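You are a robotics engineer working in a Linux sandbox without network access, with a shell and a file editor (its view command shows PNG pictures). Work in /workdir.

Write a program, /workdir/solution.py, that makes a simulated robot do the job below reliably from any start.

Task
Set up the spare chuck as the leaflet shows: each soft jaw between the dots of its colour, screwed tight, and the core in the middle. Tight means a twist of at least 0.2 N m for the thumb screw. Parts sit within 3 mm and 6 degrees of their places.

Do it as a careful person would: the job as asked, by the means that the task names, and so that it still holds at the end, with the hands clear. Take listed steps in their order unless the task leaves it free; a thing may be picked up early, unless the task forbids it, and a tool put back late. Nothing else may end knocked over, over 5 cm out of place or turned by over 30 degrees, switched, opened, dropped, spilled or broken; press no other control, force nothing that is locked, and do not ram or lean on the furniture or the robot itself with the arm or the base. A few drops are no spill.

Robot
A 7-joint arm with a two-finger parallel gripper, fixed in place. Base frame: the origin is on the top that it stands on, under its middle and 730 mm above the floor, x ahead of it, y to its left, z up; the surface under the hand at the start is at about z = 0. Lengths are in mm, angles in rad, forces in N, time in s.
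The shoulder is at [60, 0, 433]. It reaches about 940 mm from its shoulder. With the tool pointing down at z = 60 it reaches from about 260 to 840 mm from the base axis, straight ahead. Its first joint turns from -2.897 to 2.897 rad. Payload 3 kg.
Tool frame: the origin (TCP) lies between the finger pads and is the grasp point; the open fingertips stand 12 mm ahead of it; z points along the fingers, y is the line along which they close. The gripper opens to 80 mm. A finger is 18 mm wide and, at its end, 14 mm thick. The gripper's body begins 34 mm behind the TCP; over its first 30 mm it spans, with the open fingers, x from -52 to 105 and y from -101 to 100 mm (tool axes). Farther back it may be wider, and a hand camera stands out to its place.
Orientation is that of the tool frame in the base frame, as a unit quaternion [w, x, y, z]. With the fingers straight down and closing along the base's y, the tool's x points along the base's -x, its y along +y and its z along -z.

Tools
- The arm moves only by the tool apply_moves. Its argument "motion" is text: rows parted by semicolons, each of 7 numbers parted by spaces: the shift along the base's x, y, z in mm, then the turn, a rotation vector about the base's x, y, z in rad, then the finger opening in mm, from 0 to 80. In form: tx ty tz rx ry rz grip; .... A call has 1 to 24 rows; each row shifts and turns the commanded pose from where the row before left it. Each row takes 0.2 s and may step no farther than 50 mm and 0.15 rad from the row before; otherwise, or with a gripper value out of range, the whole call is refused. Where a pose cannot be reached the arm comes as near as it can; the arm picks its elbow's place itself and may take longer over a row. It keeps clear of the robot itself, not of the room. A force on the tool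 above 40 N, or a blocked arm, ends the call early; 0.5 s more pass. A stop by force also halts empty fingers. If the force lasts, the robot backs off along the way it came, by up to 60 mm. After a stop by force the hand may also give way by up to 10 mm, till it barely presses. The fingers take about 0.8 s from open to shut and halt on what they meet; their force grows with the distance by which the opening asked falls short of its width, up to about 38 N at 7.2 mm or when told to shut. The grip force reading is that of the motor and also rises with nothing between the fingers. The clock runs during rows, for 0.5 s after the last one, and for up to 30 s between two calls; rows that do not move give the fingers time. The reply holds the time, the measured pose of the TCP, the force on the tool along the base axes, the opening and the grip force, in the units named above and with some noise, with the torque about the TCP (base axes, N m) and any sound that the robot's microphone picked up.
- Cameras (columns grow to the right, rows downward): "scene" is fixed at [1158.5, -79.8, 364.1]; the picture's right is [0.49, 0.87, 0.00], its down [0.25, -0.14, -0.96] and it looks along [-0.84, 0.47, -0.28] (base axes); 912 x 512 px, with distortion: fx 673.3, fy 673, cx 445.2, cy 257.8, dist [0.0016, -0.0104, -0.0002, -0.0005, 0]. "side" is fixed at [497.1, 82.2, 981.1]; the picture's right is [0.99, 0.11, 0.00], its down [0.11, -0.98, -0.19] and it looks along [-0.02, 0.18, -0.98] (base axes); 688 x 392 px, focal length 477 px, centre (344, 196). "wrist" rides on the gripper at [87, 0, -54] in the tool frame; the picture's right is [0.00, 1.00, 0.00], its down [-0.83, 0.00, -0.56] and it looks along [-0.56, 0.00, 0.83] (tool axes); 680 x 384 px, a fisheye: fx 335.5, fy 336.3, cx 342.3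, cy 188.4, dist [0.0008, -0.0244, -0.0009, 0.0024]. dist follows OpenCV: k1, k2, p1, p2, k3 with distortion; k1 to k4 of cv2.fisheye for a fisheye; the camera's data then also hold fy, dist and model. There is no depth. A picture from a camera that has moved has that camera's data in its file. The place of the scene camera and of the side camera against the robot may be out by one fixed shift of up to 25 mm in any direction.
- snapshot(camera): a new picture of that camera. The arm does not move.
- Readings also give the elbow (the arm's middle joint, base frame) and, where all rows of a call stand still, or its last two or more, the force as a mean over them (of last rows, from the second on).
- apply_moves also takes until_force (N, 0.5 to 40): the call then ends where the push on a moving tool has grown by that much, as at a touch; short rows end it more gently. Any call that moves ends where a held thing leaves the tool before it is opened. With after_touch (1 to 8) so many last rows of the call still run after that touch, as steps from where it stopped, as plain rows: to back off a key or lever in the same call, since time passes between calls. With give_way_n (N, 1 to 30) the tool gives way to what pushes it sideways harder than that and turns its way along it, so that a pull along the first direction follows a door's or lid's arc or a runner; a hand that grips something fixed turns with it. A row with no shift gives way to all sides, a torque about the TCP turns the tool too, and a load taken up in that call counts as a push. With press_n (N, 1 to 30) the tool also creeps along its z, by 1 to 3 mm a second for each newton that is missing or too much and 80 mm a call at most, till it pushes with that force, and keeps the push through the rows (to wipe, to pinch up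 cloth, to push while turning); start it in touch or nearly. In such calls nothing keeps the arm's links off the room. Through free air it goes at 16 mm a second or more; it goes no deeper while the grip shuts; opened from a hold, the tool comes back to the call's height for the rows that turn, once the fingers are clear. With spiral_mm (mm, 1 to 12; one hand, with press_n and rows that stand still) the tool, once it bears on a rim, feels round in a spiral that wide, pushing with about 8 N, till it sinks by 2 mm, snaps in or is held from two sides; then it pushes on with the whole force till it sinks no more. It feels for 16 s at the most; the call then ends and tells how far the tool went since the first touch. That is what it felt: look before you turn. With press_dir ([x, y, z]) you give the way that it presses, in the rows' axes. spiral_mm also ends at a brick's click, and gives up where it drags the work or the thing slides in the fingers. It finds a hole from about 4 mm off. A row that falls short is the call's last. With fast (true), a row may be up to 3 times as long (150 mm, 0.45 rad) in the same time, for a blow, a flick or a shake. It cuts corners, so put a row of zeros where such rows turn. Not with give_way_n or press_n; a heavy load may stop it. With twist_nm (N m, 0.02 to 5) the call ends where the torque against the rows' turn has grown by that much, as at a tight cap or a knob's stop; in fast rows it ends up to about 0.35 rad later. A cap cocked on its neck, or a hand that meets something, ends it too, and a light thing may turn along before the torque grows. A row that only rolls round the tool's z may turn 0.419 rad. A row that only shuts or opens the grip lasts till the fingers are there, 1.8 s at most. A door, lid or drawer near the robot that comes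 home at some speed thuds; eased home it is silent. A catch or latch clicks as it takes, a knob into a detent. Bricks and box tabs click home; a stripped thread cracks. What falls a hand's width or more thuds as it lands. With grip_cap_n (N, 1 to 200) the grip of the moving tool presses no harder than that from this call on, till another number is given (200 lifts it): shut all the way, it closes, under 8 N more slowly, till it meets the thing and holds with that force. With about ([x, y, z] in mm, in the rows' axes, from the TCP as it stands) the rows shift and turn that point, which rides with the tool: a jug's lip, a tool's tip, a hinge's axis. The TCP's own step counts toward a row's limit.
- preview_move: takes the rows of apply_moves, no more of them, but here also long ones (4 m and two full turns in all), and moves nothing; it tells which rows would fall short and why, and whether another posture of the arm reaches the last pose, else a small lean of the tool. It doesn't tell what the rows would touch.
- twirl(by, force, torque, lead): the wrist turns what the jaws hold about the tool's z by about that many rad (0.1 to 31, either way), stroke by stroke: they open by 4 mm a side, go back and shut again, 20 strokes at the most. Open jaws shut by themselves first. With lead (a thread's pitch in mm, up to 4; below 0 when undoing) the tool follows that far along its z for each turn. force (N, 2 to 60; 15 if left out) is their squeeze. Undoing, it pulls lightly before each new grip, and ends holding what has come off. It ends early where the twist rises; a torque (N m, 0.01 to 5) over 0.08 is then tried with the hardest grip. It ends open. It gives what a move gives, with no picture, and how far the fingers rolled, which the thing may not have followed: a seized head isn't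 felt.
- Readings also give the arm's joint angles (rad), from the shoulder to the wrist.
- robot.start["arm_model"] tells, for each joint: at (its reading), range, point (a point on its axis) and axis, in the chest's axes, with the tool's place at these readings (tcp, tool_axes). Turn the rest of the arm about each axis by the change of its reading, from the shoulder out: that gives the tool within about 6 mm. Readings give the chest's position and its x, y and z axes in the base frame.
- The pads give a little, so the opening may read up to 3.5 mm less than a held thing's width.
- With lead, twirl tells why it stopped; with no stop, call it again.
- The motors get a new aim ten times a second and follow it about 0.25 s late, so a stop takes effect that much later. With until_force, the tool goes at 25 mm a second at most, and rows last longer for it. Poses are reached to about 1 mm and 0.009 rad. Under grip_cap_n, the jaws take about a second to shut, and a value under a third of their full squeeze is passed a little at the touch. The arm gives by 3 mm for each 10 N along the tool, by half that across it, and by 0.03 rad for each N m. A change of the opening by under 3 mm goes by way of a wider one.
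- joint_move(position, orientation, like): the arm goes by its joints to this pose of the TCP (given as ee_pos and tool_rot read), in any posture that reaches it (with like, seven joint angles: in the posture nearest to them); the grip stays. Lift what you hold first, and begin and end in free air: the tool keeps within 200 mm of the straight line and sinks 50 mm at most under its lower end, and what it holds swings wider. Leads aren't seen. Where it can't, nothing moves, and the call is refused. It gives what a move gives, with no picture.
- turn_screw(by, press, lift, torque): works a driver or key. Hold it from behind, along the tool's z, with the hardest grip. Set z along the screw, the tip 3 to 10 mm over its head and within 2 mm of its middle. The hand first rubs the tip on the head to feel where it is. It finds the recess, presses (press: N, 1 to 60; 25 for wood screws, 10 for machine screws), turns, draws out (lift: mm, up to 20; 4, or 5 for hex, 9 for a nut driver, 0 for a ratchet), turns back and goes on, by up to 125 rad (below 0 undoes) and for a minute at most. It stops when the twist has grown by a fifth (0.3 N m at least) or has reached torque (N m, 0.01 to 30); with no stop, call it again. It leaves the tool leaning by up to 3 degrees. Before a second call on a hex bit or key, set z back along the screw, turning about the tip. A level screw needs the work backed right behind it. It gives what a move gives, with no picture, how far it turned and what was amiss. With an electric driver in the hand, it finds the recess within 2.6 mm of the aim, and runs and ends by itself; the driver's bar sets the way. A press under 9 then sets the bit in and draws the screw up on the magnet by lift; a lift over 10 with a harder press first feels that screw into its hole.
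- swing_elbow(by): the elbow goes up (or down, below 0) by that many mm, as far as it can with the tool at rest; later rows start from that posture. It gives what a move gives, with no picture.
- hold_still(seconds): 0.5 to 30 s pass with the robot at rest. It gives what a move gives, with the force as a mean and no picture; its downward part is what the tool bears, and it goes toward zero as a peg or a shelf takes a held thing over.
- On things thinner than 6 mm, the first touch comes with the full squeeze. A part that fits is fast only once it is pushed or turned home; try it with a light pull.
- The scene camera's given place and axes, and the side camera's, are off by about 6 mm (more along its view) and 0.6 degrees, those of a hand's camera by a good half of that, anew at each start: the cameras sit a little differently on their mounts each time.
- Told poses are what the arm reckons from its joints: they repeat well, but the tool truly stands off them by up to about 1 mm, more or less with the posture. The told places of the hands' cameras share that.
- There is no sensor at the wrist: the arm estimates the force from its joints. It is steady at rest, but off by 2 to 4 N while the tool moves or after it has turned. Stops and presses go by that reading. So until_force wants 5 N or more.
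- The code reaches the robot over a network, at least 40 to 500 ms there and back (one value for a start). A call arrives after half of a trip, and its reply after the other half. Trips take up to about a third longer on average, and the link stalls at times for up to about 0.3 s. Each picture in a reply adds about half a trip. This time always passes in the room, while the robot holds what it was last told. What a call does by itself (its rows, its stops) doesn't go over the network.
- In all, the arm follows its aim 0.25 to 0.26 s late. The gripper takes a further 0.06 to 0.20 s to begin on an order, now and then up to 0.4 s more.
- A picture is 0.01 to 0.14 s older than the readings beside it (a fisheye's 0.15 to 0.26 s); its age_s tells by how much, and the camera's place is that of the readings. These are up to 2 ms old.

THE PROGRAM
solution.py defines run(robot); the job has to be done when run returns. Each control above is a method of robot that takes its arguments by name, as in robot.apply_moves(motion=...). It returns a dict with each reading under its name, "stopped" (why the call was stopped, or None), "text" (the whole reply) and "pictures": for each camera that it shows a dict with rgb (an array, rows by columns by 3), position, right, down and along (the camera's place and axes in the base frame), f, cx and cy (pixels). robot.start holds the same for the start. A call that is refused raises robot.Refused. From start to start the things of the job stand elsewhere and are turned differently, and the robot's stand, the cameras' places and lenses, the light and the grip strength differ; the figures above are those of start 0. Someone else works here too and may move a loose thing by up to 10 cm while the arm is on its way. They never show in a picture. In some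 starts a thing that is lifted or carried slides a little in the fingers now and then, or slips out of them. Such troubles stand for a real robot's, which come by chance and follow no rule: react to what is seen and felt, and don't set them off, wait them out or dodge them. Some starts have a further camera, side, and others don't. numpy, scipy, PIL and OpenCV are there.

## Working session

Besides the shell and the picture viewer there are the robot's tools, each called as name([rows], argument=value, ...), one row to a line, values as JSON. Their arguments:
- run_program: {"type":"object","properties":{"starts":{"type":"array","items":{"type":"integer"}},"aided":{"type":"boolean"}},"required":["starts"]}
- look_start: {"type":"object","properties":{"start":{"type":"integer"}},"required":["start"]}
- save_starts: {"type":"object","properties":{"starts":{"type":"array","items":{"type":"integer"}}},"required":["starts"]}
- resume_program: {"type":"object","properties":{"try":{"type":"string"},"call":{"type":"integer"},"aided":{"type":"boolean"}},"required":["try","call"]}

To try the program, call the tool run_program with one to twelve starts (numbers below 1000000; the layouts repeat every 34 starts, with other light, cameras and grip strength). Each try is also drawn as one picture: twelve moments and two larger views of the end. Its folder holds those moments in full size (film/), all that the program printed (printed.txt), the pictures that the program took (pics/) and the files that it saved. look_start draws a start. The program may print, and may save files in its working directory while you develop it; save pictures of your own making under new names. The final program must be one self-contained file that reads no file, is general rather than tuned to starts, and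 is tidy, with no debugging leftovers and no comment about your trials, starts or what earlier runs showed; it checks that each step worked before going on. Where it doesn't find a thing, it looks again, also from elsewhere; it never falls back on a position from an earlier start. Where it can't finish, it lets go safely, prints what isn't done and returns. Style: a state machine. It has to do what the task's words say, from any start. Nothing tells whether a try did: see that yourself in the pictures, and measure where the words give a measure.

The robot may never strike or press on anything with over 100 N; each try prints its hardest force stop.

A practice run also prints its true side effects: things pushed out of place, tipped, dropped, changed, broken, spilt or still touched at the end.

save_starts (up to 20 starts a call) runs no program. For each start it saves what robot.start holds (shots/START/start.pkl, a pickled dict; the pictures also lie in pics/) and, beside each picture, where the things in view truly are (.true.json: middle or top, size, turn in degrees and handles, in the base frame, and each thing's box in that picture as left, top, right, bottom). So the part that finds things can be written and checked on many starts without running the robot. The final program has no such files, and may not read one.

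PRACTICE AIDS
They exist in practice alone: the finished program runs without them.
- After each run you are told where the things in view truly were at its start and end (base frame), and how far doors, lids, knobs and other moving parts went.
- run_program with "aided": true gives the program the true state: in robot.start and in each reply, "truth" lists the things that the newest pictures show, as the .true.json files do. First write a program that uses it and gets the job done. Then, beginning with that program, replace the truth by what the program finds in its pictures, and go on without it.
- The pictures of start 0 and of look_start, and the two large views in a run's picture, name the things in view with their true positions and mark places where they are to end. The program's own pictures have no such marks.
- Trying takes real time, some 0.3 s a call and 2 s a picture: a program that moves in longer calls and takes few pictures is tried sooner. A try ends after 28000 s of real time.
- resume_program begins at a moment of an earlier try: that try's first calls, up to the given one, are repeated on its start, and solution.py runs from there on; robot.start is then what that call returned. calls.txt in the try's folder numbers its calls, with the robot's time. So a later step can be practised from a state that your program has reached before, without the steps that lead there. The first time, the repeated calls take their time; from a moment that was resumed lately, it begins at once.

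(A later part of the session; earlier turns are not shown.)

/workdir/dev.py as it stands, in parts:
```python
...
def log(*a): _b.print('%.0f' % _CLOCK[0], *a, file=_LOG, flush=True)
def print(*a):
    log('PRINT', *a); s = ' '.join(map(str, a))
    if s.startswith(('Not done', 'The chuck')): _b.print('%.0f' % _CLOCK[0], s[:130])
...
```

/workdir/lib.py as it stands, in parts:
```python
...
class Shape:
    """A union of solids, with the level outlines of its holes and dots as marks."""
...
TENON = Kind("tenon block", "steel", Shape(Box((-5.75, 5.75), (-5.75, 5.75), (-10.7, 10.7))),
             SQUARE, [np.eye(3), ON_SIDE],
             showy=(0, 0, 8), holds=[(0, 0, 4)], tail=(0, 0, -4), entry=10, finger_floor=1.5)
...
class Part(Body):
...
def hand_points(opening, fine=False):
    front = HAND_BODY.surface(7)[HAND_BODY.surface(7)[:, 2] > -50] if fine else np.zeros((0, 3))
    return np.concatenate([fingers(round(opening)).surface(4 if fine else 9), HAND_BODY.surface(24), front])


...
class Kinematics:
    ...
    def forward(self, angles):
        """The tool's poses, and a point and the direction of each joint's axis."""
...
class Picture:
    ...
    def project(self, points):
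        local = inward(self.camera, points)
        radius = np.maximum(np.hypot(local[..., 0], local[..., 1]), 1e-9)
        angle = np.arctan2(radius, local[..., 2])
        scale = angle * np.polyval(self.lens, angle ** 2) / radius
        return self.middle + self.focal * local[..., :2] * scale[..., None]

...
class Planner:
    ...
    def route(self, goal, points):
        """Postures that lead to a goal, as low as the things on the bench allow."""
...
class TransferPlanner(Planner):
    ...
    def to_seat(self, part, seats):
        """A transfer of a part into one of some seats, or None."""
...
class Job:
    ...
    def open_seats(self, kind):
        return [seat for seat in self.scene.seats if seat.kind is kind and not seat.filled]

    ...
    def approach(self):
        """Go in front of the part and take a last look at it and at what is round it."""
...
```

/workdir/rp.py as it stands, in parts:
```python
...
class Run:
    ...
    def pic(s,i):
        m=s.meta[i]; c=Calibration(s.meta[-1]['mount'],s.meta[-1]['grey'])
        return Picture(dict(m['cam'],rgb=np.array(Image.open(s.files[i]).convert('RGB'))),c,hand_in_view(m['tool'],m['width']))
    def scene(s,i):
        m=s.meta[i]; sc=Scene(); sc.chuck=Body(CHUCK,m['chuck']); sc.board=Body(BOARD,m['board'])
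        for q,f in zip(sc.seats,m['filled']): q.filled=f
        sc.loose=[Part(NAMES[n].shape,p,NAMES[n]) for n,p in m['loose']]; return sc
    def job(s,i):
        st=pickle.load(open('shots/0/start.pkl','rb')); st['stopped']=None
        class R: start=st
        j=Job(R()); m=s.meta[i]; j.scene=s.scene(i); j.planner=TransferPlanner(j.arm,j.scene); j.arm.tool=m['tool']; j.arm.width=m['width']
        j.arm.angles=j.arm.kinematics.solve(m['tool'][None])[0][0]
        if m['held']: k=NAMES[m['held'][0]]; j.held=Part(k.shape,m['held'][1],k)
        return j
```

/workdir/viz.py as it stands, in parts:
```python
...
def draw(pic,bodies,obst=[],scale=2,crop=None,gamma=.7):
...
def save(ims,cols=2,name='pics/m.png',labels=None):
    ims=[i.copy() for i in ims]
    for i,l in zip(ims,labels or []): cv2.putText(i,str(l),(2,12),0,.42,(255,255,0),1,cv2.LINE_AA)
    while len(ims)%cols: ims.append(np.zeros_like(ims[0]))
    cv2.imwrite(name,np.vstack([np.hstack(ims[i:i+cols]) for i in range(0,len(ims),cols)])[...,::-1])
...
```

run_program(starts=[0,1,4,9,13,15,16,20,22,26,29,33], aided=true)

```text
start 0: the program ran to its end; ended at 1532 s after 824 calls; force stops 0; side effects: none; picture: runs/015_start0/film.png
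truly, at the start (base frame, mm): depth stop middle [714.0, 424.0, 28.0], turned 119.0 degrees; tenon block middle [434.0, 145.0, 11.0], turned -151.0 degrees; red soft jaw middle [222.0, 347.0, 20.0], turned -126.0 degrees; tenon block middle [105.0, 332.0, 19.0], turned -16.0 degrees; yellow soft jaw middle [170.0, 348.0, 20.0], turned 90.0 degrees; tenon block middle [294.0, 138.0, 6.0], turned -10.0 degrees; blue soft jaw middle [343.0, 366.0, 20.0], turned 67.0 degrees; round mould core middle [740.0, 370.0, 35.0], turned 0.0 degrees; thumb screw middle [640.0, 250.0, 33.0], turned 0.0 degrees; thumb screw middle [705.0, 250.0, 33.0], turned 0.0 degrees; thumb screw middle [770.0, 250.0, 33.0], turned 0.0 degrees; spare chuck middle [470.0, 290.0, 35.0], turned 0.0 degrees; chuck kit board middle [470.0, 320.0, 21.0], turned 0.0 degrees
truly, at the end (base frame, mm): depth stop middle [470.0, 290.0, 52.0], turned -155.0 degrees; tenon block middle [470.0, 327.0, 63.0], turned 179.0 degrees; red soft jaw middle [222.0, 347.0, 20.0], turned -126.0 degrees; tenon block middle [105.0, 332.0, 19.0], turned -16.0 degrees; yellow soft jaw middle [170.0, 348.0, 20.0], turned 90.0 degrees; tenon block middle [502.0, 271.0, 63.0], turned 60.0 degrees; blue soft jaw middle [343.0, 366.0, 20.0], turned 67.0 degrees; round mould core middle [740.0, 370.0, 35.0], turned 0.0 degrees; thumb screw middle [640.0, 250.0, 33.0], turned 0.0 degrees; thumb screw middle [705.0, 250.0, 33.0], turned 0.0 degrees; thumb screw middle [770.0, 250.0, 33.0], turned 0.0 degrees; spare chuck middle [470.0, 290.0, 35.0], turned 0.0 degrees; chuck kit board middle [470.0, 320.0, 21.0], turned 0.0 degrees; chuck leaflet middle [455.0, 592.0, 133.0], turned 0.0 degrees
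1532 Not done: tenon block at yellow, red soft jaw, yellow soft jaw, blue soft jaw, thumb screw at red, thumb screw at yellow, thumb sc

start 1: the program ran to its end; ended at 927 s after 340 calls; force stops 0; side effects: none; picture: runs/015_start1/film.png
truly, at the start (base frame, mm): depth stop middle [426.0, 118.0, 28.0], turned 133.0 degrees; tenon block middle [414.0, 333.0, 19.0], turned 81.0 degrees; red soft jaw middle [348.0, 665.0, 20.0], turned 0.0 degrees; tenon block middle [297.0, 542.0, 19.0], turned -24.0 degrees; yellow soft jaw middle [348.0, 730.0, 20.0], turned 0.0 degrees; tenon block middle [380.0, 772.0, 19.0], turned 94.0 degrees; blue soft jaw middle [331.0, 601.0, 20.0], turned -147.0 degrees; round mould core middle [370.0, 160.0, 35.0], turned -90.0 degrees; thumb screw middle [250.0, 260.0, 33.0], turned -90.0 degrees; thumb screw middle [266.0, 193.0, 33.0], turned -81.0 degrees; thumb screw middle [250.0, 130.0, 33.0], turned -90.0 degrees; spare chuck middle [290.0, 430.0, 35.0], turned -90.0 degrees; chuck kit board middle [320.0, 430.0, 21.0], turned -90.0 degrees
truly, at the end (base frame, mm): depth stop middle [290.0, 430.0, 52.0], turned 178.0 degrees; tenon block middle [272.0, 398.0, 63.0], turned -30.0 degrees; red soft jaw middle [340.0, 430.0, 74.0], turned 0.0 degrees; tenon block middle [272.0, 462.0, 63.0], turned 30.0 degrees; yellow soft jaw middle [266.0, 472.0, 74.0], turned 120.0 degrees; tenon block middle [328.0, 430.0, 63.0], turned 180.0 degrees; blue soft jaw middle [266.0, 388.0, 74.0], turned -120.0 degrees; round mould core middle [370.0, 160.0, 35.0], turned -90.0 degrees; thumb screw middle [351.0, 430.0, 77.0], turned -171.0 degrees; thumb screw middle [267.0, 193.0, 33.0], turned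 -82.0 degrees; thumb screw middle [260.0, 377.0, 77.0], turned 8.0 degrees; spare chuck middle [290.0, 430.0, 35.0], turned -90.0 degrees; chuck kit board middle [320.0, 430.0, 21.0], turned -90.0 degrees; chuck leaflet middle [592.0, 475.0, 133.0], turned -90.0 degrees
927 Not done: thumb screw at yellow, core

start 4: the program ran to its end; ended at 740 s after 445 calls; force stops 0; side effects: none; picture: runs/015_start4/film.png
truly, at the start (base frame, mm): depth stop middle [798.0, 389.0, 28.0], turned 108.0 degrees; tenon block middle [373.0, 354.0, 19.0], turned -65.0 degrees; red soft jaw middle [235.0, 348.0, 20.0], turned 90.0 degrees; tenon block middle [489.0, 416.0, 19.0], turned 53.0 degrees; yellow soft jaw middle [99.0, 332.0, 20.0], turned 143.0 degrees; tenon block middle [73.0, 227.0, 19.0], turned -169.0 degrees; blue soft jaw middle [295.0, 335.0, 20.0], turned 31.0 degrees; round mould core middle [740.0, 370.0, 35.0], turned 0.0 degrees; thumb screw middle [640.0, 250.0, 33.0], turned 0.0 degrees; thumb screw middle [705.0, 250.0, 33.0], turned 0.0 degrees; thumb screw middle [770.0, 250.0, 33.0], turned 0.0 degrees; spare chuck middle [470.0, 290.0, 35.0], turned 0.0 degrees; chuck kit board middle [470.0, 320.0, 21.0], turned 0.0 degrees
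truly, at the end (base frame, mm): depth stop middle [470.0, 290.0, 52.0], turned -131.0 degrees; tenon block middle [470.0, 326.0, 63.0], turned -90.0 degrees; red soft jaw middle [471.0, 338.0, 74.0], turned 90.0 degrees; tenon block middle [502.0, 271.0, 63.0], turned 150.0 degrees; yellow soft jaw middle [427.0, 273.0, 74.0], turned -151.0 degrees; tenon block middle [454.0, 245.0, 54.0], turned 30.0 degrees; blue soft jaw middle [512.0, 266.0, 74.0], turned -30.0 degrees; round mould core middle [740.0, 370.0, 35.0], turned 0.0 degrees; thumb screw middle [640.0, 250.0, 33.0], turned 0.0 degrees; thumb screw middle [705.0, 250.0, 33.0], turned 0.0 degrees; thumb screw middle [770.0, 250.0, 33.0], turned 0.0 degrees; lens cloth middle [1012.0, 393.0, 20.0], its own corners [[982.0, 482.0, 1.0], [1030.0, 399.0, 1.0], [1024.0, 256.0, 1.0], [977.0, 382.0, 31.0]], 16% lying open; chuck leaflet middle [470.0, 593.0, 133.0], turned 0.0 degrees; chuck kit board middle [470.0, 320.0, 21.0], turned 0.0 degrees; spare chuck middle [470.0, 290.0, 35.0], turned 0.0 degrees
740 Not done: yellow soft jaw, thumb screw at red, thumb screw at yellow, thumb screw at blue, core

start 9: the program ran to its end; ended at 1754 s after 1026 calls; force stops 0; side effects: none; picture: runs/015_start9/film.png
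truly, at the start (base frame, mm): depth stop middle [560.0, 446.0, 28.0], turned -178.0 degrees; tenon block middle [230.0, 139.0, 6.0], turned 139.0 degrees; red soft jaw middle [235.0, 348.0, 20.0], turned 90.0 degrees; tenon block middle [303.0, 444.0, 19.0], turned -64.0 degrees; yellow soft jaw middle [76.0, 360.0, 20.0], turned -91.0 degrees; tenon block middle [273.0, 263.0, 19.0], turned 115.0 degrees; blue soft jaw middle [318.0, 336.0, 20.0], turned -39.0 degrees; round mould core middle [740.0, 370.0, 35.0], turned 0.0 degrees; thumb screw middle [640.0, 250.0, 33.0], turned 0.0 degrees; thumb screw middle [705.0, 250.0, 33.0], turned 0.0 degrees; thumb screw middle [770.0, 250.0, 33.0], turned 0.0 degrees; spare chuck middle [470.0, 290.0, 35.0], turned 0.0 degrees; chuck kit board middle [470.0, 320.0, 21.0], turned 0.0 degrees
truly, at the end (base frame, mm): depth stop middle [471.0, 290.0, 52.0], turned 178.0 degrees; tenon block middle [340.0, 180.0, 14.0], turned -83.0 degrees; red soft jaw middle [235.0, 348.0, 20.0], turned 90.0 degrees; tenon block middle [303.0, 444.0, 19.0], turned -64.0 degrees; yellow soft jaw middle [76.0, 360.0, 20.0], turned -91.0 degrees; tenon block middle [273.0, 263.0, 19.0], turned 115.0 degrees; blue soft jaw middle [318.0, 336.0, 20.0], turned -39.0 degrees; round mould core middle [740.0, 370.0, 35.0], turned 0.0 degrees; thumb screw middle [640.0, 250.0, 33.0], turned 0.0 degrees; thumb screw middle [705.0, 250.0, 33.0], turned 0.0 degrees; thumb screw middle [770.0, 250.0, 33.0], turned 0.0 degrees; spare chuck middle [470.0, 290.0, 35.0], turned 0.0 degrees; chuck kit board middle [470.0, 320.0, 21.0], turned 0.0 degrees
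1754 Not done: tenon block at red, tenon block at yellow, tenon block at blue, red soft jaw, yellow soft jaw, blue soft jaw, thumb scre

start 13: the program ran to its end; ended at 942 s after 361 calls; force stops 0; side effects: none; picture: runs/015_start13/film.png
truly, at the start (base frame, mm): depth stop middle [687.0, 464.0, 28.0], turned -121.0 degrees; tenon block middle [311.0, 141.0, 11.0], turned 92.0 degrees; red soft jaw middle [235.0, 348.0, 20.0], turned 90.0 degrees; tenon block middle [90.0, 256.0, 19.0], turned 69.0 degrees; yellow soft jaw middle [133.0, 330.0, 20.0], turned 58.0 degrees; tenon block middle [199.0, 216.0, 19.0], turned -152.0 degrees; blue soft jaw middle [300.0, 348.0, 20.0], turned 90.0 degrees; round mould core middle [740.0, 370.0, 35.0], turned 0.0 degrees; thumb screw middle [640.0, 250.0, 33.0], turned 0.0 degrees; thumb screw middle [705.0, 250.0, 33.0], turned 0.0 degrees; thumb screw middle [850.0, 226.0, 32.0], turned 89.0 degrees; spare chuck middle [470.0, 290.0, 35.0], turned 0.0 degrees; chuck kit board middle [470.0, 320.0, 21.0], turned 0.0 degrees
truly, at the end (base frame, mm): depth stop middle [470.0, 290.0, 52.0], turned -48.0 degrees; tenon block middle [502.0, 271.0, 63.0], turned 150.0 degrees; red soft jaw middle [471.0, 338.0, 74.0], turned 90.0 degrees; tenon block middle [438.0, 271.0, 63.0], turned 30.0 degrees; yellow soft jaw middle [427.0, 265.0, 74.0], turned -150.0 degrees; tenon block middle [471.0, 326.0, 63.0], turned 90.0 degrees; blue soft jaw middle [512.0, 265.0, 74.0], turned -30.0 degrees; round mould core middle [740.0, 370.0, 35.0], turned 0.0 degrees; thumb screw middle [523.0, 259.0, 77.0], turned 26.0 degrees; thumb screw middle [417.0, 259.0, 77.0], turned 10.0 degrees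; thumb screw middle [850.0, 226.0, 32.0], turned 89.0 degrees; spare chuck middle [470.0, 289.0, 35.0], turned 0.0 degrees; chuck kit board middle [470.0, 320.0, 21.0], turned 0.0 degrees; chuck leaflet middle [401.0, 594.0, 133.0], turned 0.0 degrees
942 Not done: thumb screw at red, core

start 15: the program ran to its end; ended at 1424 s after 877 calls; force stops 0; side effects: none; picture: runs/015_start15/film.png
truly, at the start (base frame, mm): depth stop middle [590.0, 412.0, 28.0], turned -44.0 degrees; tenon block middle [74.0, 222.0, 19.0], turned 41.0 degrees; red soft jaw middle [233.0, 361.0, 20.0], turned 128.0 degrees; tenon block middle [320.0, 137.0, 6.0], turned -91.0 degrees; yellow soft jaw middle [75.0, 339.0, 20.0], turned 47.0 degrees; tenon block middle [413.0, 440.0, 19.0], turned 97.0 degrees; blue soft jaw middle [300.0, 348.0, 20.0], turned 90.0 degrees; round mould core middle [740.0, 370.0, 35.0], turned 0.0 degrees; thumb screw middle [640.0, 250.0, 33.0], turned 0.0 degrees; thumb screw middle [705.0, 250.0, 33.0], turned 0.0 degrees; thumb screw middle [770.0, 250.0, 33.0], turned 0.0 degrees; spare chuck middle [470.0, 290.0, 35.0], turned 0.0 degrees; chuck kit board middle [470.0, 320.0, 21.0], turned 0.0 degrees; chuck leaflet middle [490.0, 603.0, 133.0], turned 0.0 degrees
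truly, at the end (base frame, mm): depth stop middle [470.0, 290.0, 52.0], turned -14.0 degrees; tenon block middle [74.0, 222.0, 19.0], turned 41.0 degrees; red soft jaw middle [233.0, 361.0, 20.0], turned 128.0 degrees; tenon block middle [298.0, 181.0, 14.0], turned -88.0 degrees; yellow soft jaw middle [75.0, 339.0, 20.0], turned 47.0 degrees; tenon block middle [413.0, 440.0, 19.0], turned 97.0 degrees; blue soft jaw middle [300.0, 348.0, 20.0], turned 90.0 degrees; round mould core middle [740.0, 370.0, 35.0], turned 0.0 degrees; thumb screw middle [640.0, 250.0, 33.0], turned 0.0 degrees; thumb screw middle [705.0, 250.0, 33.0], turned 0.0 degrees; thumb screw middle [770.0, 250.0, 33.0], turned 0.0 degrees; spare chuck middle [470.0, 290.0, 35.0], turned 0.0 degrees; chuck kit board middle [470.0, 320.0, 21.0], turned 0.0 degrees
1424 Not done: tenon block at red, tenon block at yellow, tenon block at blue, red soft jaw, yellow soft jaw, blue soft jaw, thumb scre

start 16: the program ran to its end; ended at 1315 s after 453 calls; force stops 0; side effects: none; picture: runs/015_start16/film.png
truly, at the start (base frame, mm): depth stop middle [474.0, 452.0, 28.0], turned 44.0 degrees; tenon block middle [146.0, 439.0, 19.0], turned 112.0 degrees; red soft jaw middle [223.0, 342.0, 20.0], turned 55.0 degrees; tenon block middle [191.0, 265.0, 19.0], turned 98.0 degrees; yellow soft jaw middle [128.0, 356.0, 20.0], turned 173.0 degrees; tenon block middle [106.0, 420.0, 19.0], turned -86.0 degrees; blue soft jaw middle [300.0, 348.0, 20.0], turned 90.0 degrees; round mould core middle [740.0, 370.0, 35.0], turned 0.0 degrees; thumb screw middle [640.0, 250.0, 33.0], turned 0.0 degrees; thumb screw middle [705.0, 250.0, 33.0], turned 0.0 degrees; thumb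 screw middle [850.0, 210.0, 32.0], turned 173.0 degrees; spare chuck middle [470.0, 290.0, 35.0], turned 0.0 degrees
truly, at the end (base frame, mm): depth stop middle [470.0, 289.0, 52.0], turned 133.0 degrees; tenon block middle [470.0, 326.0, 63.0], turned 90.0 degrees; red soft jaw middle [471.0, 339.0, 74.0], turned 90.0 degrees; tenon block middle [502.0, 270.0, 63.0], turned 59.0 degrees; yellow soft jaw middle [426.0, 265.0, 74.0], turned -152.0 degrees; tenon block middle [437.0, 271.0, 63.0], turned -61.0 degrees; blue soft jaw middle [512.0, 264.0, 74.0], turned -31.0 degrees; round mould core middle [468.0, 290.0, 98.0], turned 149.0 degrees; thumb screw middle [522.0, 258.0, 77.0], turned -68.0 degrees; thumb screw middle [417.0, 259.0, 77.0], turned -96.0 degrees; thumb screw middle [471.0, 350.0, 77.0], turned -143.0 degrees; spare chuck middle [470.0, 289.0, 35.0], turned -1.0 degrees; chuck kit board middle [470.0, 320.0, 21.0], turned 0.0 degrees; chuck leaflet middle [470.0, 593.0, 133.0], turned 0.0 degrees
1315 The chuck is set up.

start 20: the program ran to its end; ended at 1212 s after 510 calls; force stops 0; side effects: none; picture: runs/015_start20/film.png
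truly, at the start (base frame, mm): depth stop middle [691.0, 14.0, 12.0], turned 180.0 degrees; tenon block middle [543.0, 361.0, 19.0], turned -89.0 degrees; red soft jaw middle [335.0, 248.0, 20.0], turned 90.0 degrees; tenon block middle [217.0, 86.0, 19.0], turned 156.0 degrees; yellow soft jaw middle [259.0, 265.0, 20.0], turned 170.0 degrees; tenon block middle [419.0, 40.0, 6.0], turned -178.0 degrees; blue soft jaw middle [416.0, 250.0, 20.0], turned 75.0 degrees; round mould core middle [827.0, 272.0, 35.0], turned 72.0 degrees; thumb screw middle [740.0, 150.0, 33.0], turned 0.0 degrees; thumb screw middle [805.0, 150.0, 33.0], turned 0.0 degrees; thumb screw middle [857.0, 167.0, 33.0], turned -67.0 degrees
truly, at the end (base frame, mm): depth stop middle [570.0, 190.0, 52.0], turned -15.0 degrees; tenon block middle [570.0, 227.0, 63.0], turned -90.0 degrees; red soft jaw middle [570.0, 239.0, 74.0], turned 91.0 degrees; tenon block middle [538.0, 171.0, 63.0], turned -150.0 degrees; yellow soft jaw middle [528.0, 165.0, 74.0], turned -150.0 degrees; tenon block middle [602.0, 171.0, 63.0], turned 60.0 degrees; blue soft jaw middle [612.0, 165.0, 74.0], turned -30.0 degrees; round mould core middle [571.0, 190.0, 98.0], turned -151.0 degrees; thumb screw middle [623.0, 159.0, 77.0], turned -61.0 degrees; thumb screw middle [517.0, 159.0, 77.0], turned -95.0 degrees; thumb screw middle [570.0, 251.0, 77.0], turned -113.0 degrees; spare chuck middle [570.0, 190.0, 35.0], turned 0.0 degrees; chuck kit board middle [570.0, 220.0, 21.0], turned 0.0 degrees; chuck leaflet middle [570.0, 493.0, 133.0], turned 0.0 degrees
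1212 The chuck is set up.

start 22: the program ran to its end; ended at 628 s after 318 calls; force stops 0; side effects: none; picture: runs/015_start22/film.png
truly, at the start (base frame, mm): depth stop middle [771.0, 236.0, 28.0], turned 165.0 degrees; tenon block middle [265.0, -21.0, 19.0], turned 170.0 degrees; red soft jaw middle [335.0, 148.0, 20.0], turned 90.0 degrees; tenon block middle [473.0, 66.0, 19.0], turned 119.0 degrees; yellow soft jaw middle [281.0, 135.0, 20.0], turned 138.0 degrees; tenon block middle [363.0, 259.0, 19.0], turned -119.0 degrees; blue soft jaw middle [423.0, 137.0, 20.0], turned 24.0 degrees; round mould core middle [827.0, 161.0, 35.0], turned 132.0 degrees; thumb screw middle [740.0, 50.0, 33.0], turned 0.0 degrees; thumb screw middle [795.0, -84.0, 9.0], turned -7.0 degrees; thumb screw middle [870.0, 50.0, 33.0], turned 0.0 degrees; spare chuck middle [570.0, 90.0, 35.0], turned 0.0 degrees; chuck kit board middle [570.0, 120.0, 21.0], turned 0.0 degrees
truly, at the end (base frame, mm): depth stop middle [570.0, 90.0, 52.0], turned 175.0 degrees; tenon block middle [570.0, 127.0, 63.0], turned -90.0 degrees; red soft jaw middle [570.0, 139.0, 74.0], turned 90.0 degrees; tenon block middle [602.0, 72.0, 63.0], turned -120.0 degrees; yellow soft jaw middle [528.0, 66.0, 74.0], turned -150.0 degrees; tenon block middle [538.0, 71.0, 63.0], turned -150.0 degrees; blue soft jaw middle [612.0, 66.0, 74.0], turned -30.0 degrees; round mould core middle [827.0, 161.0, 35.0], turned 132.0 degrees; thumb screw middle [740.0, 50.0, 33.0], turned 0.0 degrees; thumb screw middle [623.0, 59.0, 77.0], turned -30.0 degrees; thumb screw middle [870.0, 50.0, 33.0], turned 0.0 degrees; spare chuck middle [570.0, 90.0, 35.0], turned 0.0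 degrees; chuck kit board middle [570.0, 120.0, 21.0], turned 0.0 degrees; chuck leaflet middle [570.0, 393.0, 133.0], turned 0.0 degrees
628 Not done: thumb screw at red, thumb screw at yellow, core

start 26: the program ran to its end; ended at 1872 s after 717 calls; force stops 0; side effects: none; picture: runs/015_start26/film.png
truly, at the start (base frame, mm): depth stop middle [774.0, 455.0, 28.0], turned -59.0 degrees; tenon block middle [574.0, 181.0, 19.0], turned 48.0 degrees; red soft jaw middle [241.0, 359.0, 20.0], turned 91.0 degrees; tenon block middle [400.0, 150.0, 11.0], turned -3.0 degrees; yellow soft jaw middle [170.0, 348.0, 20.0], turned 90.0 degrees; tenon block middle [184.0, 141.0, 11.0], turned 54.0 degrees; blue soft jaw middle [300.0, 348.0, 20.0], turned 90.0 degrees; round mould core middle [732.0, 389.0, 35.0], turned 134.0 degrees; thumb screw middle [640.0, 250.0, 33.0], turned 0.0 degrees; thumb screw middle [705.0, 250.0, 33.0], turned 0.0 degrees; thumb screw middle [764.0, 267.0, 33.0], turned -27.0 degrees; spare chuck middle [470.0, 290.0, 35.0], turned 0.0 degrees; chuck kit board middle [470.0, 320.0, 21.0], turned 0.0 degrees
truly, at the end (base frame, mm): depth stop middle [470.0, 289.0, 52.0], turned -178.0 degrees; tenon block middle [470.0, 326.0, 63.0], turned 90.0 degrees; red soft jaw middle [470.0, 338.0, 74.0], turned 90.0 degrees; tenon block middle [502.0, 270.0, 63.0], turned 60.0 degrees; yellow soft jaw middle [427.0, 265.0, 74.0], turned -150.0 degrees; tenon block middle [438.0, 271.0, 63.0], turned 30.0 degrees; blue soft jaw middle [513.0, 264.0, 74.0], turned -30.0 degrees; round mould core middle [470.0, 290.0, 98.0], turned 133.0 degrees; thumb screw middle [470.0, 350.0, 77.0], turned -34.0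 degrees; thumb screw middle [523.0, 258.0, 77.0], turned -80.0 degrees; thumb screw middle [417.0, 259.0, 77.0], turned -105.0 degrees; spare chuck middle [470.0, 289.0, 35.0], turned 0.0 degrees; chuck kit board middle [470.0, 320.0, 21.0], turned 0.0 degrees; chuck leaflet middle [470.0, 593.0, 133.0], turned 0.0 degrees
1872 The chuck is set up.

start 29: the program ran to its end; ended at 1239 s after 454 calls; force stops 0; side effects: none; picture: runs/015_start29/film.png
truly, at the start (base frame, mm): depth stop middle [653.0, 337.0, 28.0], turned 123.0 degrees; tenon block middle [151.0, 208.0, 19.0], turned 112.0 degrees; red soft jaw middle [235.0, 348.0, 20.0], turned 90.0 degrees; tenon block middle [357.0, 467.0, 19.0], turned -18.0 degrees; yellow soft jaw middle [85.0, 357.0, 20.0], turned -129.0 degrees; tenon block middle [253.0, 449.0, 19.0], turned 66.0 degrees; blue soft jaw middle [330.0, 338.0, 20.0], turned -62.0 degrees; round mould core middle [740.0, 370.0, 35.0], turned 0.0 degrees; thumb screw middle [640.0, 250.0, 33.0], turned 0.0 degrees; thumb screw middle [705.0, 250.0, 33.0], turned 0.0 degrees; thumb screw middle [776.0, 268.0, 33.0], turned 60.0 degrees; spare chuck middle [470.0, 290.0, 35.0], turned 0.0 degrees; chuck kit board middle [470.0, 320.0, 21.0], turned 0.0 degrees
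truly, at the end (base frame, mm): depth stop middle [470.0, 289.0, 52.0], turned 113.0 degrees; tenon block middle [502.0, 271.0, 63.0], turned 60.0 degrees; red soft jaw middle [470.0, 339.0, 74.0], turned 90.0 degrees; tenon block middle [438.0, 271.0, 63.0], turned -60.0 degrees; yellow soft jaw middle [428.0, 265.0, 74.0], turned -150.0 degrees; tenon block middle [470.0, 326.0, 63.0], turned 90.0 degrees; blue soft jaw middle [513.0, 265.0, 74.0], turned -30.0 degrees; round mould core middle [469.0, 290.0, 98.0], turned 152.0 degrees; thumb screw middle [418.0, 259.0, 77.0], turned -99.0 degrees; thumb screw middle [523.0, 259.0, 77.0], turned -47.0 degrees; thumb screw middle [470.0, 350.0, 77.0], turned 79.0 degrees; spare chuck middle [470.0, 289.0, 35.0], turned 0.0 degrees; chuck kit board middle [470.0, 320.0, 21.0], turned 0.0 degrees; chuck leaflet middle [470.0, 593.0, 133.0], turned 0.0 degrees
1239 The chuck is set up.

start 33: the program ran to its end; ended at 1187 s after 444 calls; force stops 0; side effects: none; picture: runs/015_start33/film.png
truly, at the start (base frame, mm): depth stop middle [713.0, 102.0, 28.0], turned 128.0 degrees; tenon block middle [383.0, 306.0, 19.0], turned 159.0 degrees; red soft jaw middle [335.0, 248.0, 20.0], turned 90.0 degrees; tenon block middle [377.0, 333.0, 19.0], turned 87.0 degrees; yellow soft jaw middle [250.0, 233.0, 20.0], turned -21.0 degrees; tenon block middle [442.0, 235.0, 19.0], turned 121.0 degrees; blue soft jaw middle [400.0, 248.0, 20.0], turned 90.0 degrees; round mould core middle [840.0, 270.0, 35.0], turned 0.0 degrees; thumb screw middle [657.0, 148.0, 32.0], turned -79.0 degrees; thumb screw middle [805.0, 150.0, 33.0], turned 0.0 degrees; thumb screw middle [870.0, 150.0, 33.0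], turned 0.0 degrees; spare chuck middle [570.0, 190.0, 35.0], turned 0.0 degrees
truly, at the end (base frame, mm): depth stop middle [570.0, 190.0, 52.0], turned 63.0 degrees; tenon block middle [602.0, 171.0, 63.0], turned -120.0 degrees; red soft jaw middle [570.0, 239.0, 74.0], turned 90.0 degrees; tenon block middle [538.0, 171.0, 63.0], turned 30.0 degrees; yellow soft jaw middle [527.0, 164.0, 74.0], turned -150.0 degrees; tenon block middle [570.0, 227.0, 63.0], turned 0.0 degrees; blue soft jaw middle [613.0, 165.0, 74.0], turned -30.0 degrees; round mould core middle [570.0, 188.0, 98.0], turned -105.0 degrees; thumb screw middle [517.0, 159.0, 77.0], turned -35.0 degrees; thumb screw middle [623.0, 159.0, 77.0], turned -64.0 degrees; thumb screw middle [570.0, 250.0, 77.0], turned -68.0 degrees; spare chuck middle [570.0, 189.0, 35.0], turned 0.0 degrees; chuck kit board middle [570.0, 220.0, 21.0], turned 0.0 degrees; chuck leaflet middle [570.0, 492.0, 133.0], turned 0.0 degrees
1187 The chuck is set up.
```

```bash
cd /workdir && cat > ev.sh <<'E'
#!/bin/sh
# ev.sh run [maxlines] : the events of a run, repeats folded
grep -h "PRINT" runs/$1/log.txt | grep -v "in place$\|: tight$" | sed 's/PRINT //' | cut -c1-${W:-110} | awk '{t=$1; $1=""; if(!($0 in n)){o[++k]=$0; f[$0]=t}; n[$0]++} END{for(i=1;i<=k;i++) printf "  %s%s%s\n", f[o[i]], o[i], (n[o[i]]>1?" x" n[o[i]]:"")}' | head -${2:-12}
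E
chmod +x ev.sh; for s in 0 1 4 9 13 15 16 20 22 26 29 33; do echo "== $s"; W=90 ./ev.sh 015_start$s; done
```

```text
== 0
  110 pick: the fingers are 0 mm apart, not on the tenon block
  159 insert: joint_move was refused: it found no way there; nothing moved x13
  165 the tenon block has slid in the fingers x2
  678 pick: lifting was stopped: stopped in row 5: the held thing left the tool; the command x2
  892 approach: the tenon block is not seen where it was x14
  1532 Not done: tenon block at yellow, red soft jaw, yellow soft jaw, blue soft jaw, thumb
== 1
  194 the tenon block has slid in the fingers
  208 insert: the tenon block at red does not go in x2
  905 choose: no way to take the thumb screw as it was seen
  905 search: no thumb screw is to be found
  927 Not done: thumb screw at yellow, core
== 4
  153 pick: the fingers are 0 mm apart, not on the tenon block
  260 the tenon block has slid in the fingers
  356 insert: the yellow soft jaw does not go in x3
  410 insert: the yellow soft jaw did not go in
  518 check_seat: the yellow soft jaw is not seen in its place
  735 search: no yellow soft jaw is to be found
  740 Not done: yellow soft jaw, thumb screw at red, thumb screw at yellow, thumb screw at b
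== 9
  128 insert: joint_move was refused: it found no way there; nothing moved x30
  134 the tenon block has slid in the fingers x15
  1754 Not done: tenon block at red, tenon block at yellow, tenon block at blue, red soft ja
== 13
  278 pick: the fingers are 0 mm apart, not on the red soft jaw
  910 choose: no way to take the thumb screw as it was seen
  910 search: no thumb screw is to be found
  942 Not done: thumb screw at red, core
== 15
  76 pick: lifting was stopped: stopped in row 5: the held thing left the tool; the commande
  157 insert: joint_move was refused: it found no way there; nothing moved x21
  496 pick: the fingers are 15 mm apart, not on the tenon block
  546 approach: the tenon block is not seen where it was x7
  990 the tenon block has slid in the fingers x2
  1424 Not done: tenon block at red, tenon block at yellow, tenon block at blue, red soft ja
== 16
  1315 The chuck is set up.
== 20
  128 insert: the chuck is not seen where it was
  130 set_down: joint_move was refused: it found no way there; nothing moved x4
  149 the tenon block has slid in the fingers x2
  855 approach: the thumb screw is not seen where it was
  1212 The chuck is set up.
== 22
  145 pick: lifting was stopped: stopped in row 5: the held thing left the tool; the command
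  394 insert: the thumb screw at blue does not go in x2
  603 choose: no way to take the thumb screw as it was seen x2
  603 search: no thumb screw is to be found
  628 Not done: thumb screw at red, thumb screw at yellow, core
== 26
  160 insert: joint_move was refused: it found no way there; nothing moved
  220 approach: the tenon block is not seen where it was x16
  1340 approach: the thumb screw is not seen where it was
  1872 The chuck is set up.
== 29
  136 the tenon block has slid in the fingers
  838 approach: the thumb screw is not seen where it was
  1239 The chuck is set up.
== 33
  1187 The chuck is set up.
```

```bash
cd /workdir && grep -n "plan tenon" runs/015_start9/log.txt | head -3; awk 'NR>=62 && NR<=112' runs/015_start9/log.txt | cut -c1-180
```

```text
70:105   plan tenon block [230.88 140.99   5.75] up 0.00 pitch 40 place 50 tenon block at blue rise 5.0 open 27 $8.7 cpu 1.5
110:160   plan tenon block [343.19 212.34  13.75] up 0.00 pitch 45 place 45 tenon block at blue rise 5.0 open 25 $7.6 cpu 1.8
150:220   plan tenon block [344.7  215.02  13.75] up 0.00 pitch 45 place 45 tenon block at red rise 5.0 open 22 $7.7 cpu 1.3
101     apply_moves  [469.4 290.9 142.1] F [-0.4  0.7 -1.1] Tz -0.07 w 33.1  
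101 STATE check_seat
104     joint_move  [468.2 291.  151. ] F [-0.6 -0.4  0.6] Tz 0.17 w 33.1  
105     snap 16
105   chuck [471.03 290.3    0.  ] moved [ 0.34 -0.23  0.  ] -0.02 met 0.84
105   seated depth stop () ('q0.83 s58', array([ 0.54, -0.19, -0.21]))
105 PRINT depth stop: in place
105 STATE choose
105   plan tenon block [230.88 140.99   5.75] up 0.00 pitch 40 place 50 tenon block at blue rise 5.0 open 27 $8.7 cpu 1.5
105 STATE approach
108     apply_moves  [468.3 291.  150.9] F [-0.4 -0.8 -0.1] Tz 0.23 w 27.1  
112     joint_move  [266.5  97.6 124.9] F [ 5.6  2.7 -4. ] Tz 0.62 w 27.1  
114     joint_move  [266.9  97.8  71.2] F [ 6.   2.  -2.2] Tz 0.63 w 27.1  
115     snap 17
115 STATE pick
117     apply_moves  [249.4 114.2  42. ] F [ 5.8  2.4 -2. ] Tz 0.65 w 27.1  
118     apply_moves  [251.7 114.1  42.2] F [ 5.1  2.9 -2.1] Tz 0.63 w 27.1  
119     apply_moves  [250.5 114.6  41.9] F [ 5.6  3.4 -3. ] Tz 0.7 w 27.1  
122     apply_moves {'until_force': 8} [237.8 129.   17.2] F [ 0.9 -0.5  0.1] Tz -0.04 w 27.1  
123     apply_moves  [237.8 128.9  17.4] F [ 1.1 -0.2 -0.3] Tz 0.0 w 10.7  
124     apply_moves  [237.8 131.   21. ] F [ 1.  -1.1  0.7] Tz -0.18 w 10.7  
126     apply_moves  [257.1 104.5  60. ] F [ 0.6 -0.8  0. ] Tz -0.01 w 10.7  
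126 STATE insert
128     joint_move  [257.2 104.8 160.3] F [ 1.3 -0.2 -1.1] Tz -0.04 w 10.7  
128 PRINT insert: joint_move was refused: it found no way there; nothing moved
128 STATE recover
130     apply_moves {'until_force': 15} [257.  104.1 189.6] F [-0.5  0.   0.9] Tz 0.03 w 10.7  
130 STATE set_down
133     joint_move  [344.8 199.3  85.7] F [ 0.3 -0.5 -0.6] Tz 0.24 w 10.7  
134     snap 18
134     TRUE in hand tenon block [ 7.3  -1.03 20.33] tilt 90
134 PRINT the tenon block has slid in the fingers
137     joint_move  [351.5 202.8  96.7] F [-0.2 -0.6  1.1] Tz 0.05 w 10.7  
137   in hand [ 1.87  0.   16.54] -> [-0.18  0.7  24.45] turn [-0.   16.69  0.  ]
139     apply_moves  [351.6 202.3  51.4] F [-0.6  0.1  1.8] Tz 0.09 w 10.7  
141     apply_moves {'until_force': 5} [351.3 202.   35.4] F [ 0.5  0.6 -0.9] Tz -0.06 w 10.7  
142     apply_moves  [351.3 202.1  35.1] F [-0.6  0.5 -0.3] Tz -0.09 w 20.7  
144     apply_moves  [356.3 195.6  52.8] F [-0.3 -0.6  0. ] Tz -0.04 w 20.7  
145     apply_moves  [367.4 181.9  95.1] F [-0.4  0.1  0.4] Tz -0.15 w 20.7  
145 STATE search
146     joint_move  [352.2 174.3 169.6] F [ 1.3 -0.2 -2.4] Tz 0.08 w 20.7  
148     snap 19
154     joint_move  [343.6 212.5 119.4] F [ 0.5 -2.2  0.3] Tz -0.06 w 20.7  
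155     snap 20
159     joint_move  [343.3 212.6 120.1] F [-5.2 -2.4  1.5] Tz -0.1 w 20.7  
160     snap 21
160   note blue  [319. 337.  20.] up1.0 q0.96; tenon [343. 212.  14.] up0.0 q0.90; tenon [274. 264.  19.] up1.0 q0.81
160 STATE choose
160   plan tenon block [343.19 212.34  13.75] up 0.00 pitch 45 place 45 tenon block at blue rise 5.0 open 25 $7.6 cpu 1.8
160 STATE approach
167     apply_moves  [343.2 212.5 120. ] F [-5.6 -2.   2.2] Tz -0.07 w 25.7  
```

```bash
cd /workdir && export OMP_NUM_THREADS=1 OPENBLAS_NUM_THREADS=1 && for s in 0 9 15 20 26; do echo == $s; grep -h "plan tenon\|TRUE in hand tenon\|  in hand" runs/015_start$s/log.txt | grep -A2 "up 0.0" | grep -v "^--" | head -9 | cut -c1-120; done; cat > t12.py <<'E'
from rp import *
ims=[];labels=[]
for run,ids in (('015_start9',(17,18,22,23)),('015_start20',None),('015_start0',None)):
    r=Run(run)
    if ids is None:
        h=[i for i,m in enumerate(r.meta) if m['held'] and m['held'][0]=='tenon block' and abs(m['part'][1][2,2])<.5]
        ids=(h[0]-1,h[0],h[-1]-1,h[-1])
    for i in ids:
        m=r.meta[i]; p=r.pic(i)
        part=Part(Shape(*TENON.shape.solids),m['tool']@m['held'][1] if m['held'] else m['part'][1],TENON)
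        ims.append(draw(p,[part],scale=2.5,crop=(p.project(part.position),70))); labels.append(f'{run[9:]} {i} {m["tag"]} w{m["width"]}')
save(ims,4,labels=labels)
E
timeout 300 python3 t12.py
```

```text
== 0
96   plan tenon block [294.11 138.76   5.75] up 0.00 pitch 40 place 50 tenon block at blue rise 5.0 open 22 $6.9 cpu 1.2
142   plan tenon block [272.94  63.53   5.75] up 0.00 pitch 40 place 50 tenon block at blue rise 5.0 open 22 $7.0 cpu 1.
165     TRUE in hand tenon block [ 1.88  0.11 15.94] tilt 90
166   in hand [ 1.08  0.   15.68] -> [-2.76  0.16 17.7 ] turn [ 0.   -5.94 -0.  ]
184   plan tenon block [306.1  235.61  13.75] up 0.00 pitch 35 place 55 tenon block at blue rise 5.0 open 22 $7.9 cpu 1.
210     TRUE in hand tenon block [ 2.68  0.28 16.05] tilt 90
210   in hand [ 1.75 -0.   15.8 ] -> [ 1.92  0.53 16.06] turn [-0.    0.19  0.  ]
231   plan tenon block [293.99 236.08  13.75] up 0.00 pitch 40 place 50 tenon block at blue rise 5.0 open 22 $6.7 cpu 1.
257     TRUE in hand tenon block [ 1.08  0.22 16.59] tilt 90
== 9
105   plan tenon block [230.88 140.99   5.75] up 0.00 pitch 40 place 50 tenon block at blue rise 5.0 open 27 $8.7 cpu 1.
134     TRUE in hand tenon block [ 7.3  -1.03 20.33] tilt 90
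137   in hand [ 1.87  0.   16.54] -> [-0.18  0.7  24.45] turn [-0.   16.69  0.  ]
160   plan tenon block [343.19 212.34  13.75] up 0.00 pitch 45 place 45 tenon block at blue rise 5.0 open 25 $7.6 cpu 1.
194     TRUE in hand tenon block [ 1.7   0.16 18.01] tilt 90
196   in hand [-0.49  0.   16.26] -> [-3.47  1.19 21.28] turn [-0.   5.4  0. ]
220   plan tenon block [344.7  215.02  13.75] up 0.00 pitch 45 place 45 tenon block at red rise 5.0 open 22 $7.7 cpu 1.3
250     TRUE in hand tenon block [ 0.43 -0.14 15.87] tilt 90
250   in hand [ 0.33  0.   16.32] -> [-0.41  0.89 16.44] turn [-0.   -0.29 -0.  ]
== 15
139   plan tenon block [320.08 137.95   5.75] up 0.00 pitch 40 place 50 tenon block at blue rise 5.0 open 22 $6.6 cpu 1.
162     TRUE in hand tenon block [ 0.3  -0.14 15.88] tilt 90
162   in hand [ 0.51  0.   15.64] -> [ 0.41  0.04 15.56] turn [-0.    0.06  0.  ]
184   plan tenon block [294.01 211.19  13.75] up 0.00 pitch 45 place 45 tenon block at blue rise 5.0 open 22 $6.8 cpu 1.
210     TRUE in hand tenon block [-0.45  0.24 15.98] tilt 86
210   in hand [ 0.3   0.   15.77] -> [ 0.19  0.44 15.81] turn [ 0.   -0.14 -0.  ]
232   plan tenon block [294.54 212.83  13.75] up 0.00 pitch 45 place 45 tenon block at blue rise 5.0 open 22 $6.6 cpu 1.
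260     TRUE in hand tenon block [ 0.03  0.77 16.49] tilt 90
260   in hand [-0.24  0.   16.1 ] -> [-0.77  0.24 16.1 ] turn [-0.   -0.31  0.  ]
== 20
99   plan tenon block [420.86  40.41   5.75] up 0.00 pitch 40 place 50 tenon block at blue rise 5.0 open 22 $6.6 cpu 1.3
128     TRUE in hand tenon block [-0.21  0.07 16.23] tilt 1
149     TRUE in hand tenon block [ 2.07 -0.6  15.99] tilt 90
169   plan tenon block [399.64 111.7   13.75] up 0.00 pitch 45 place 45 tenon block at blue rise 5.0 open 22 $6.6 cpu 1.
199     TRUE in hand tenon block [-0.71 -0.87 17.38] tilt 1
199   in hand [-0.08  0.   16.41] -> [ 0.7   0.63 17.01] turn [ 0.    0.03 -0.  ]
== 26
194   plan tenon block [437.71 272.43  67.75] up 0.00 pitch 0 place 0 None rise 0.0 open 41 $3.5 cpu 17.3
236   plan tenon block [455.85 269.57  67.75] up 0.00 pitch 45 place 45 tenon block at red rise 5.0 open 25 $8.6 cpu 1.9
268   plan tenon block [506.3  174.09  13.75] up 0.00 pitch -10 place 10 None rise 0.0 open 32 $2.9 cpu 10.6
302   plan tenon block [508.51 237.68  53.75] up 0.00 pitch 45 place 45 tenon block at red rise 5.0 open 25 $8.8 cpu 1.3
331   plan tenon block [415.45 263.12  67.75] up 0.00 pitch 0 place 0 None rise 0.0 open 22 $1.5 cpu 2.6
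362   plan tenon block [508.84 254.76  67.75] up 0.00 pitch 0 place 0 None rise 0.0 open 25 $2.6 cpu 8.2
396   plan tenon block [418.32 259.74  67.75] up 0.00 pitch 0 place 0 None rise 0.0 open 22 $2.0 cpu 5.4
432   plan tenon block [418.42 258.74  67.75] up 0.00 pitch 0 place 0 None rise 0.0 open 22 $1.9 cpu 4.8
462   plan tenon block [418.38 259.07  67.75] up 0.00 pitch -10 place 10 None rise 0.0 open 22 $1.9 cpu 5.1
```

View /workdir/pics/m.png

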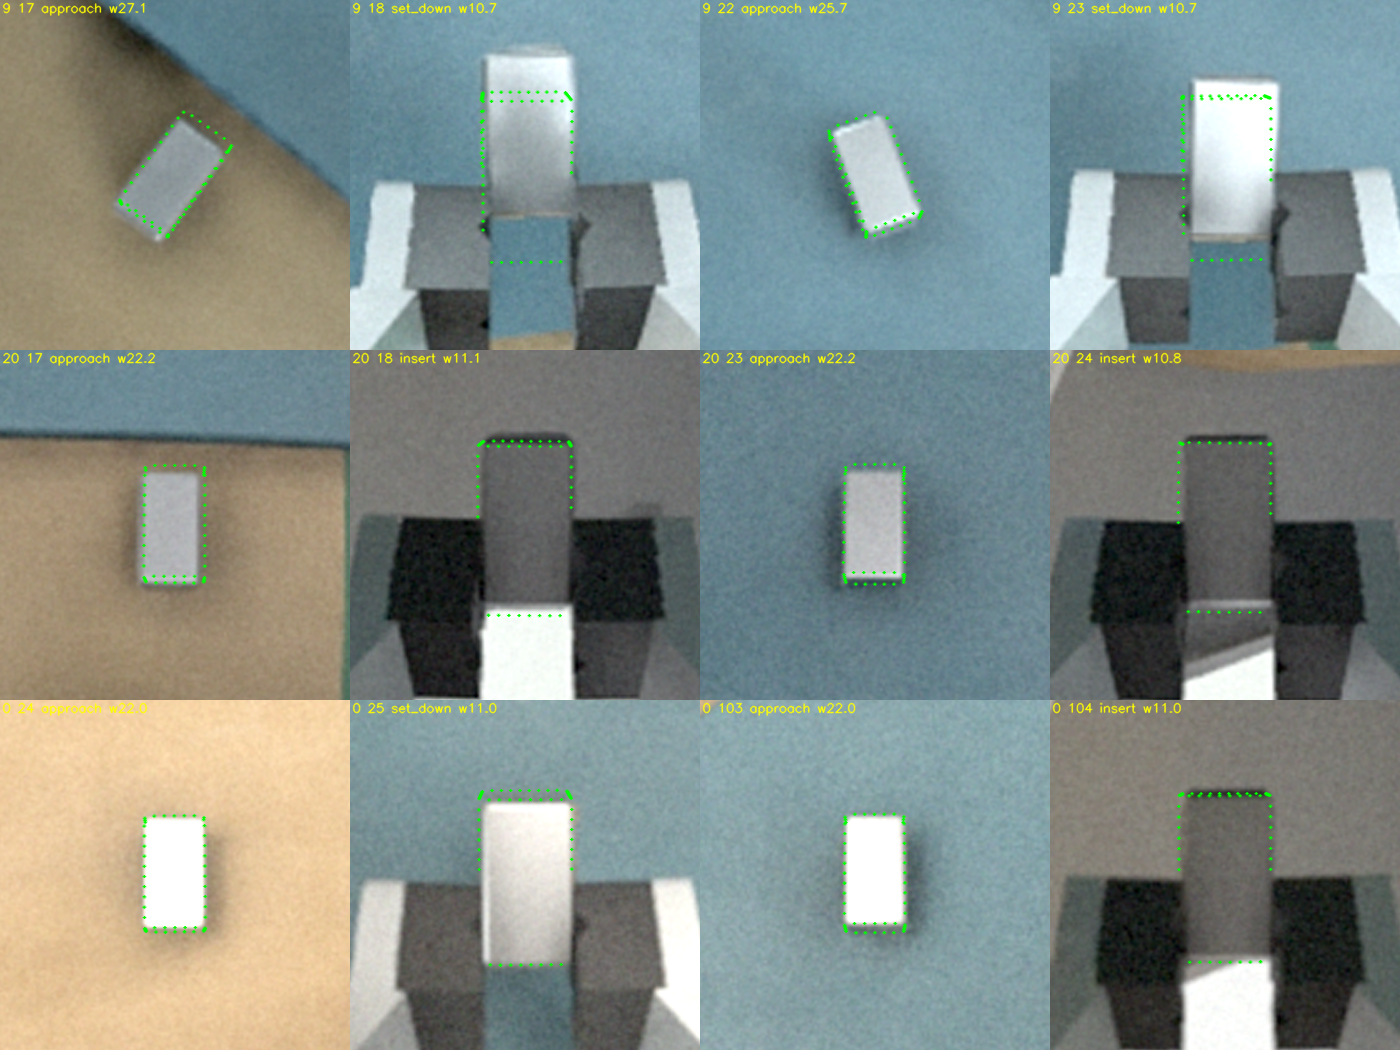

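```bash
cd /workdir && export OMP_NUM_THREADS=1 OPENBLAS_NUM_THREADS=1 && cat > t12.py <<'E'
from rp import *
for run,i in (('015_start9',17),('015_start15',None),('015_start20',17),('015_start20',23),('015_start0',103)):
    r=Run(run)
    if i is None: i=[i for i,m in enumerate(r.meta) if m['tag']=='approach' and m['part'][0]=='tenon block' and abs(m['part'][1][2,2])<.5][0]
    j=r.job(i); m=r.meta[i]; K=j.arm.kinematics
    if run.endswith('9'): print('range',K.low,K.high)
    part=min(j.scene.loose,key=lambda p:np.linalg.norm(p.position-m['part'][1][:3,3]))
    t=j.planner.to_seat(part,j.open_seats(TENON)); j.arm.angles=t.approach; j.arm.tool=K.forward(t.approach[None])[0][0]
    print(run,i,t.goal.seat.name,'approach',t.approach)
    for q in j.planner.route(t.hover,hand_points(11)): print('     ',q,K.forward(q[None])[0][0,:3,3])
E
timeout 300 python3 t12.py; grep -n "refused" -B3 runs/015_start20/log.txt | cut -c1-140 | head -14; grep -n "refused" -B3 runs/015_start26/log.txt | cut -c1-140 | head -6
```

```text
range [-2.86 -1.73 -2.86  0.1  -2.86 -0.58 -3.65] [2.86 1.73 2.86 3.04 2.86 3.12 2.08]
015_start9 17 tenon block at blue approach [ 0.17  0.48  0.03  2.76  1.18  0.64 -0.13]
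      [0.15 0.07 0.   2.93 0.9  0.78 0.17] [266.61  97.73 160.  ]
      [ 0.3   0.71  0.03  1.82  0.62  1.33 -2.67] [513.22 265.92 160.  ]
      [ 0.3   0.79  0.03  1.79  0.62  1.28 -2.7 ] [513.22 265.92 122.11]
015_start15 24 tenon block at blue approach [ 0.04  0.48  0.02  2.75  1.75  0.7  -0.13]
      [0.06 0.07 0.   2.94 1.5  0.7  0.22] [318.53  81.87 160.  ]
      [ 0.3   0.7   0.03  1.83  0.62  1.32 -2.67] [512.05 265.54 160.  ]
      [ 0.3   0.79  0.03  1.79  0.62  1.28 -2.7 ] [512.05 265.54 122.11]
015_start20 17 tenon block at blue approach [-0.27  0.56  0.04  2.48  1.17  0.71  0.17]
      [-0.27  0.26  0.02  2.61  1.01  0.81  0.37] [422.82 -15.65 160.  ]
      [ 0.11  0.91  0.02  1.43  0.46  1.56 -2.69] [613.56 164.61 160.  ]
      [ 0.11  0.99  0.03  1.4   0.46  1.52 -2.7 ] [613.56 164.61 122.11]
015_start20 23 tenon block at blue approach [-0.1   0.5   0.01  2.69  1.96  0.8  -0.07]
      [-0.06  0.14  0.01  2.86  1.79  0.74  0.21] [374.57  56.26 160.  ]
      [ 0.12  0.85  0.02  1.52  0.44  1.45 -2.69] [613.45 164.67 160.  ]
      [ 0.12  0.93  0.02  1.49  0.44  1.41 -2.7 ] [613.45 164.67 122.35]
015_start0 103 tenon block at blue approach [ 0.85  0.67 -0.    2.2  -0.07  1.06 -0.03]
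      [ 0.85  0.44 -0.    2.27 -0.07  1.21 -0.04] [308.03 263.5  160.  ]
      [ 0.32  0.66  0.03  1.89  0.6   1.23 -2.66] [511.88 265.74 160.  ]
      [ 0.32  0.74  0.03  1.85  0.61  1.18 -2.68] [511.88 265.74 122.35]
95-128 STATE recover
96-130     apply_moves {'until_force': 15} [613.6 165.  152.1] F [-1.   0.4 -0.2] Tz -0.03 w 11.1  
97-130 STATE set_down
98:130 PRINT set_down: joint_move was refused: it found no way there; nothing moved
99-130 STATE recover
100-132     apply_moves {'until_force': 15} [613.3 164.5 181.8] F [ 0.2 -1.3 -0.3] Tz -0.05 w 11.1  
101-132 STATE set_down
102:132 PRINT set_down: joint_move was refused: it found no way there; nothing moved
103-132 STATE recover
104-134     apply_moves {'until_force': 15} [613.5 164.3 212. ] F [-0.3  0.9 -1. ] Tz -0.03 w 11.1  
105-134 STATE set_down
106:134 PRINT set_down: joint_move was refused: it found no way there; nothing moved
107-134 STATE recover
108-136     apply_moves {'until_force': 15} [613.8 164.2 241.7] F [ 1.4  1.4 -0.1] Tz 0.18 w 11.1  
115-158     apply_moves  [185.4 140.3  28.9] F [-1.4 -0.3  0.1] Tz -0.24 w 11.0  
116-160     apply_moves  [209.3 136.1  73.7] F [-2.   0.3 -0.5] Tz -0.24 w 11.0  
117-160 STATE insert
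118:160 PRINT insert: joint_move was refused: it found no way there; nothing moved
```

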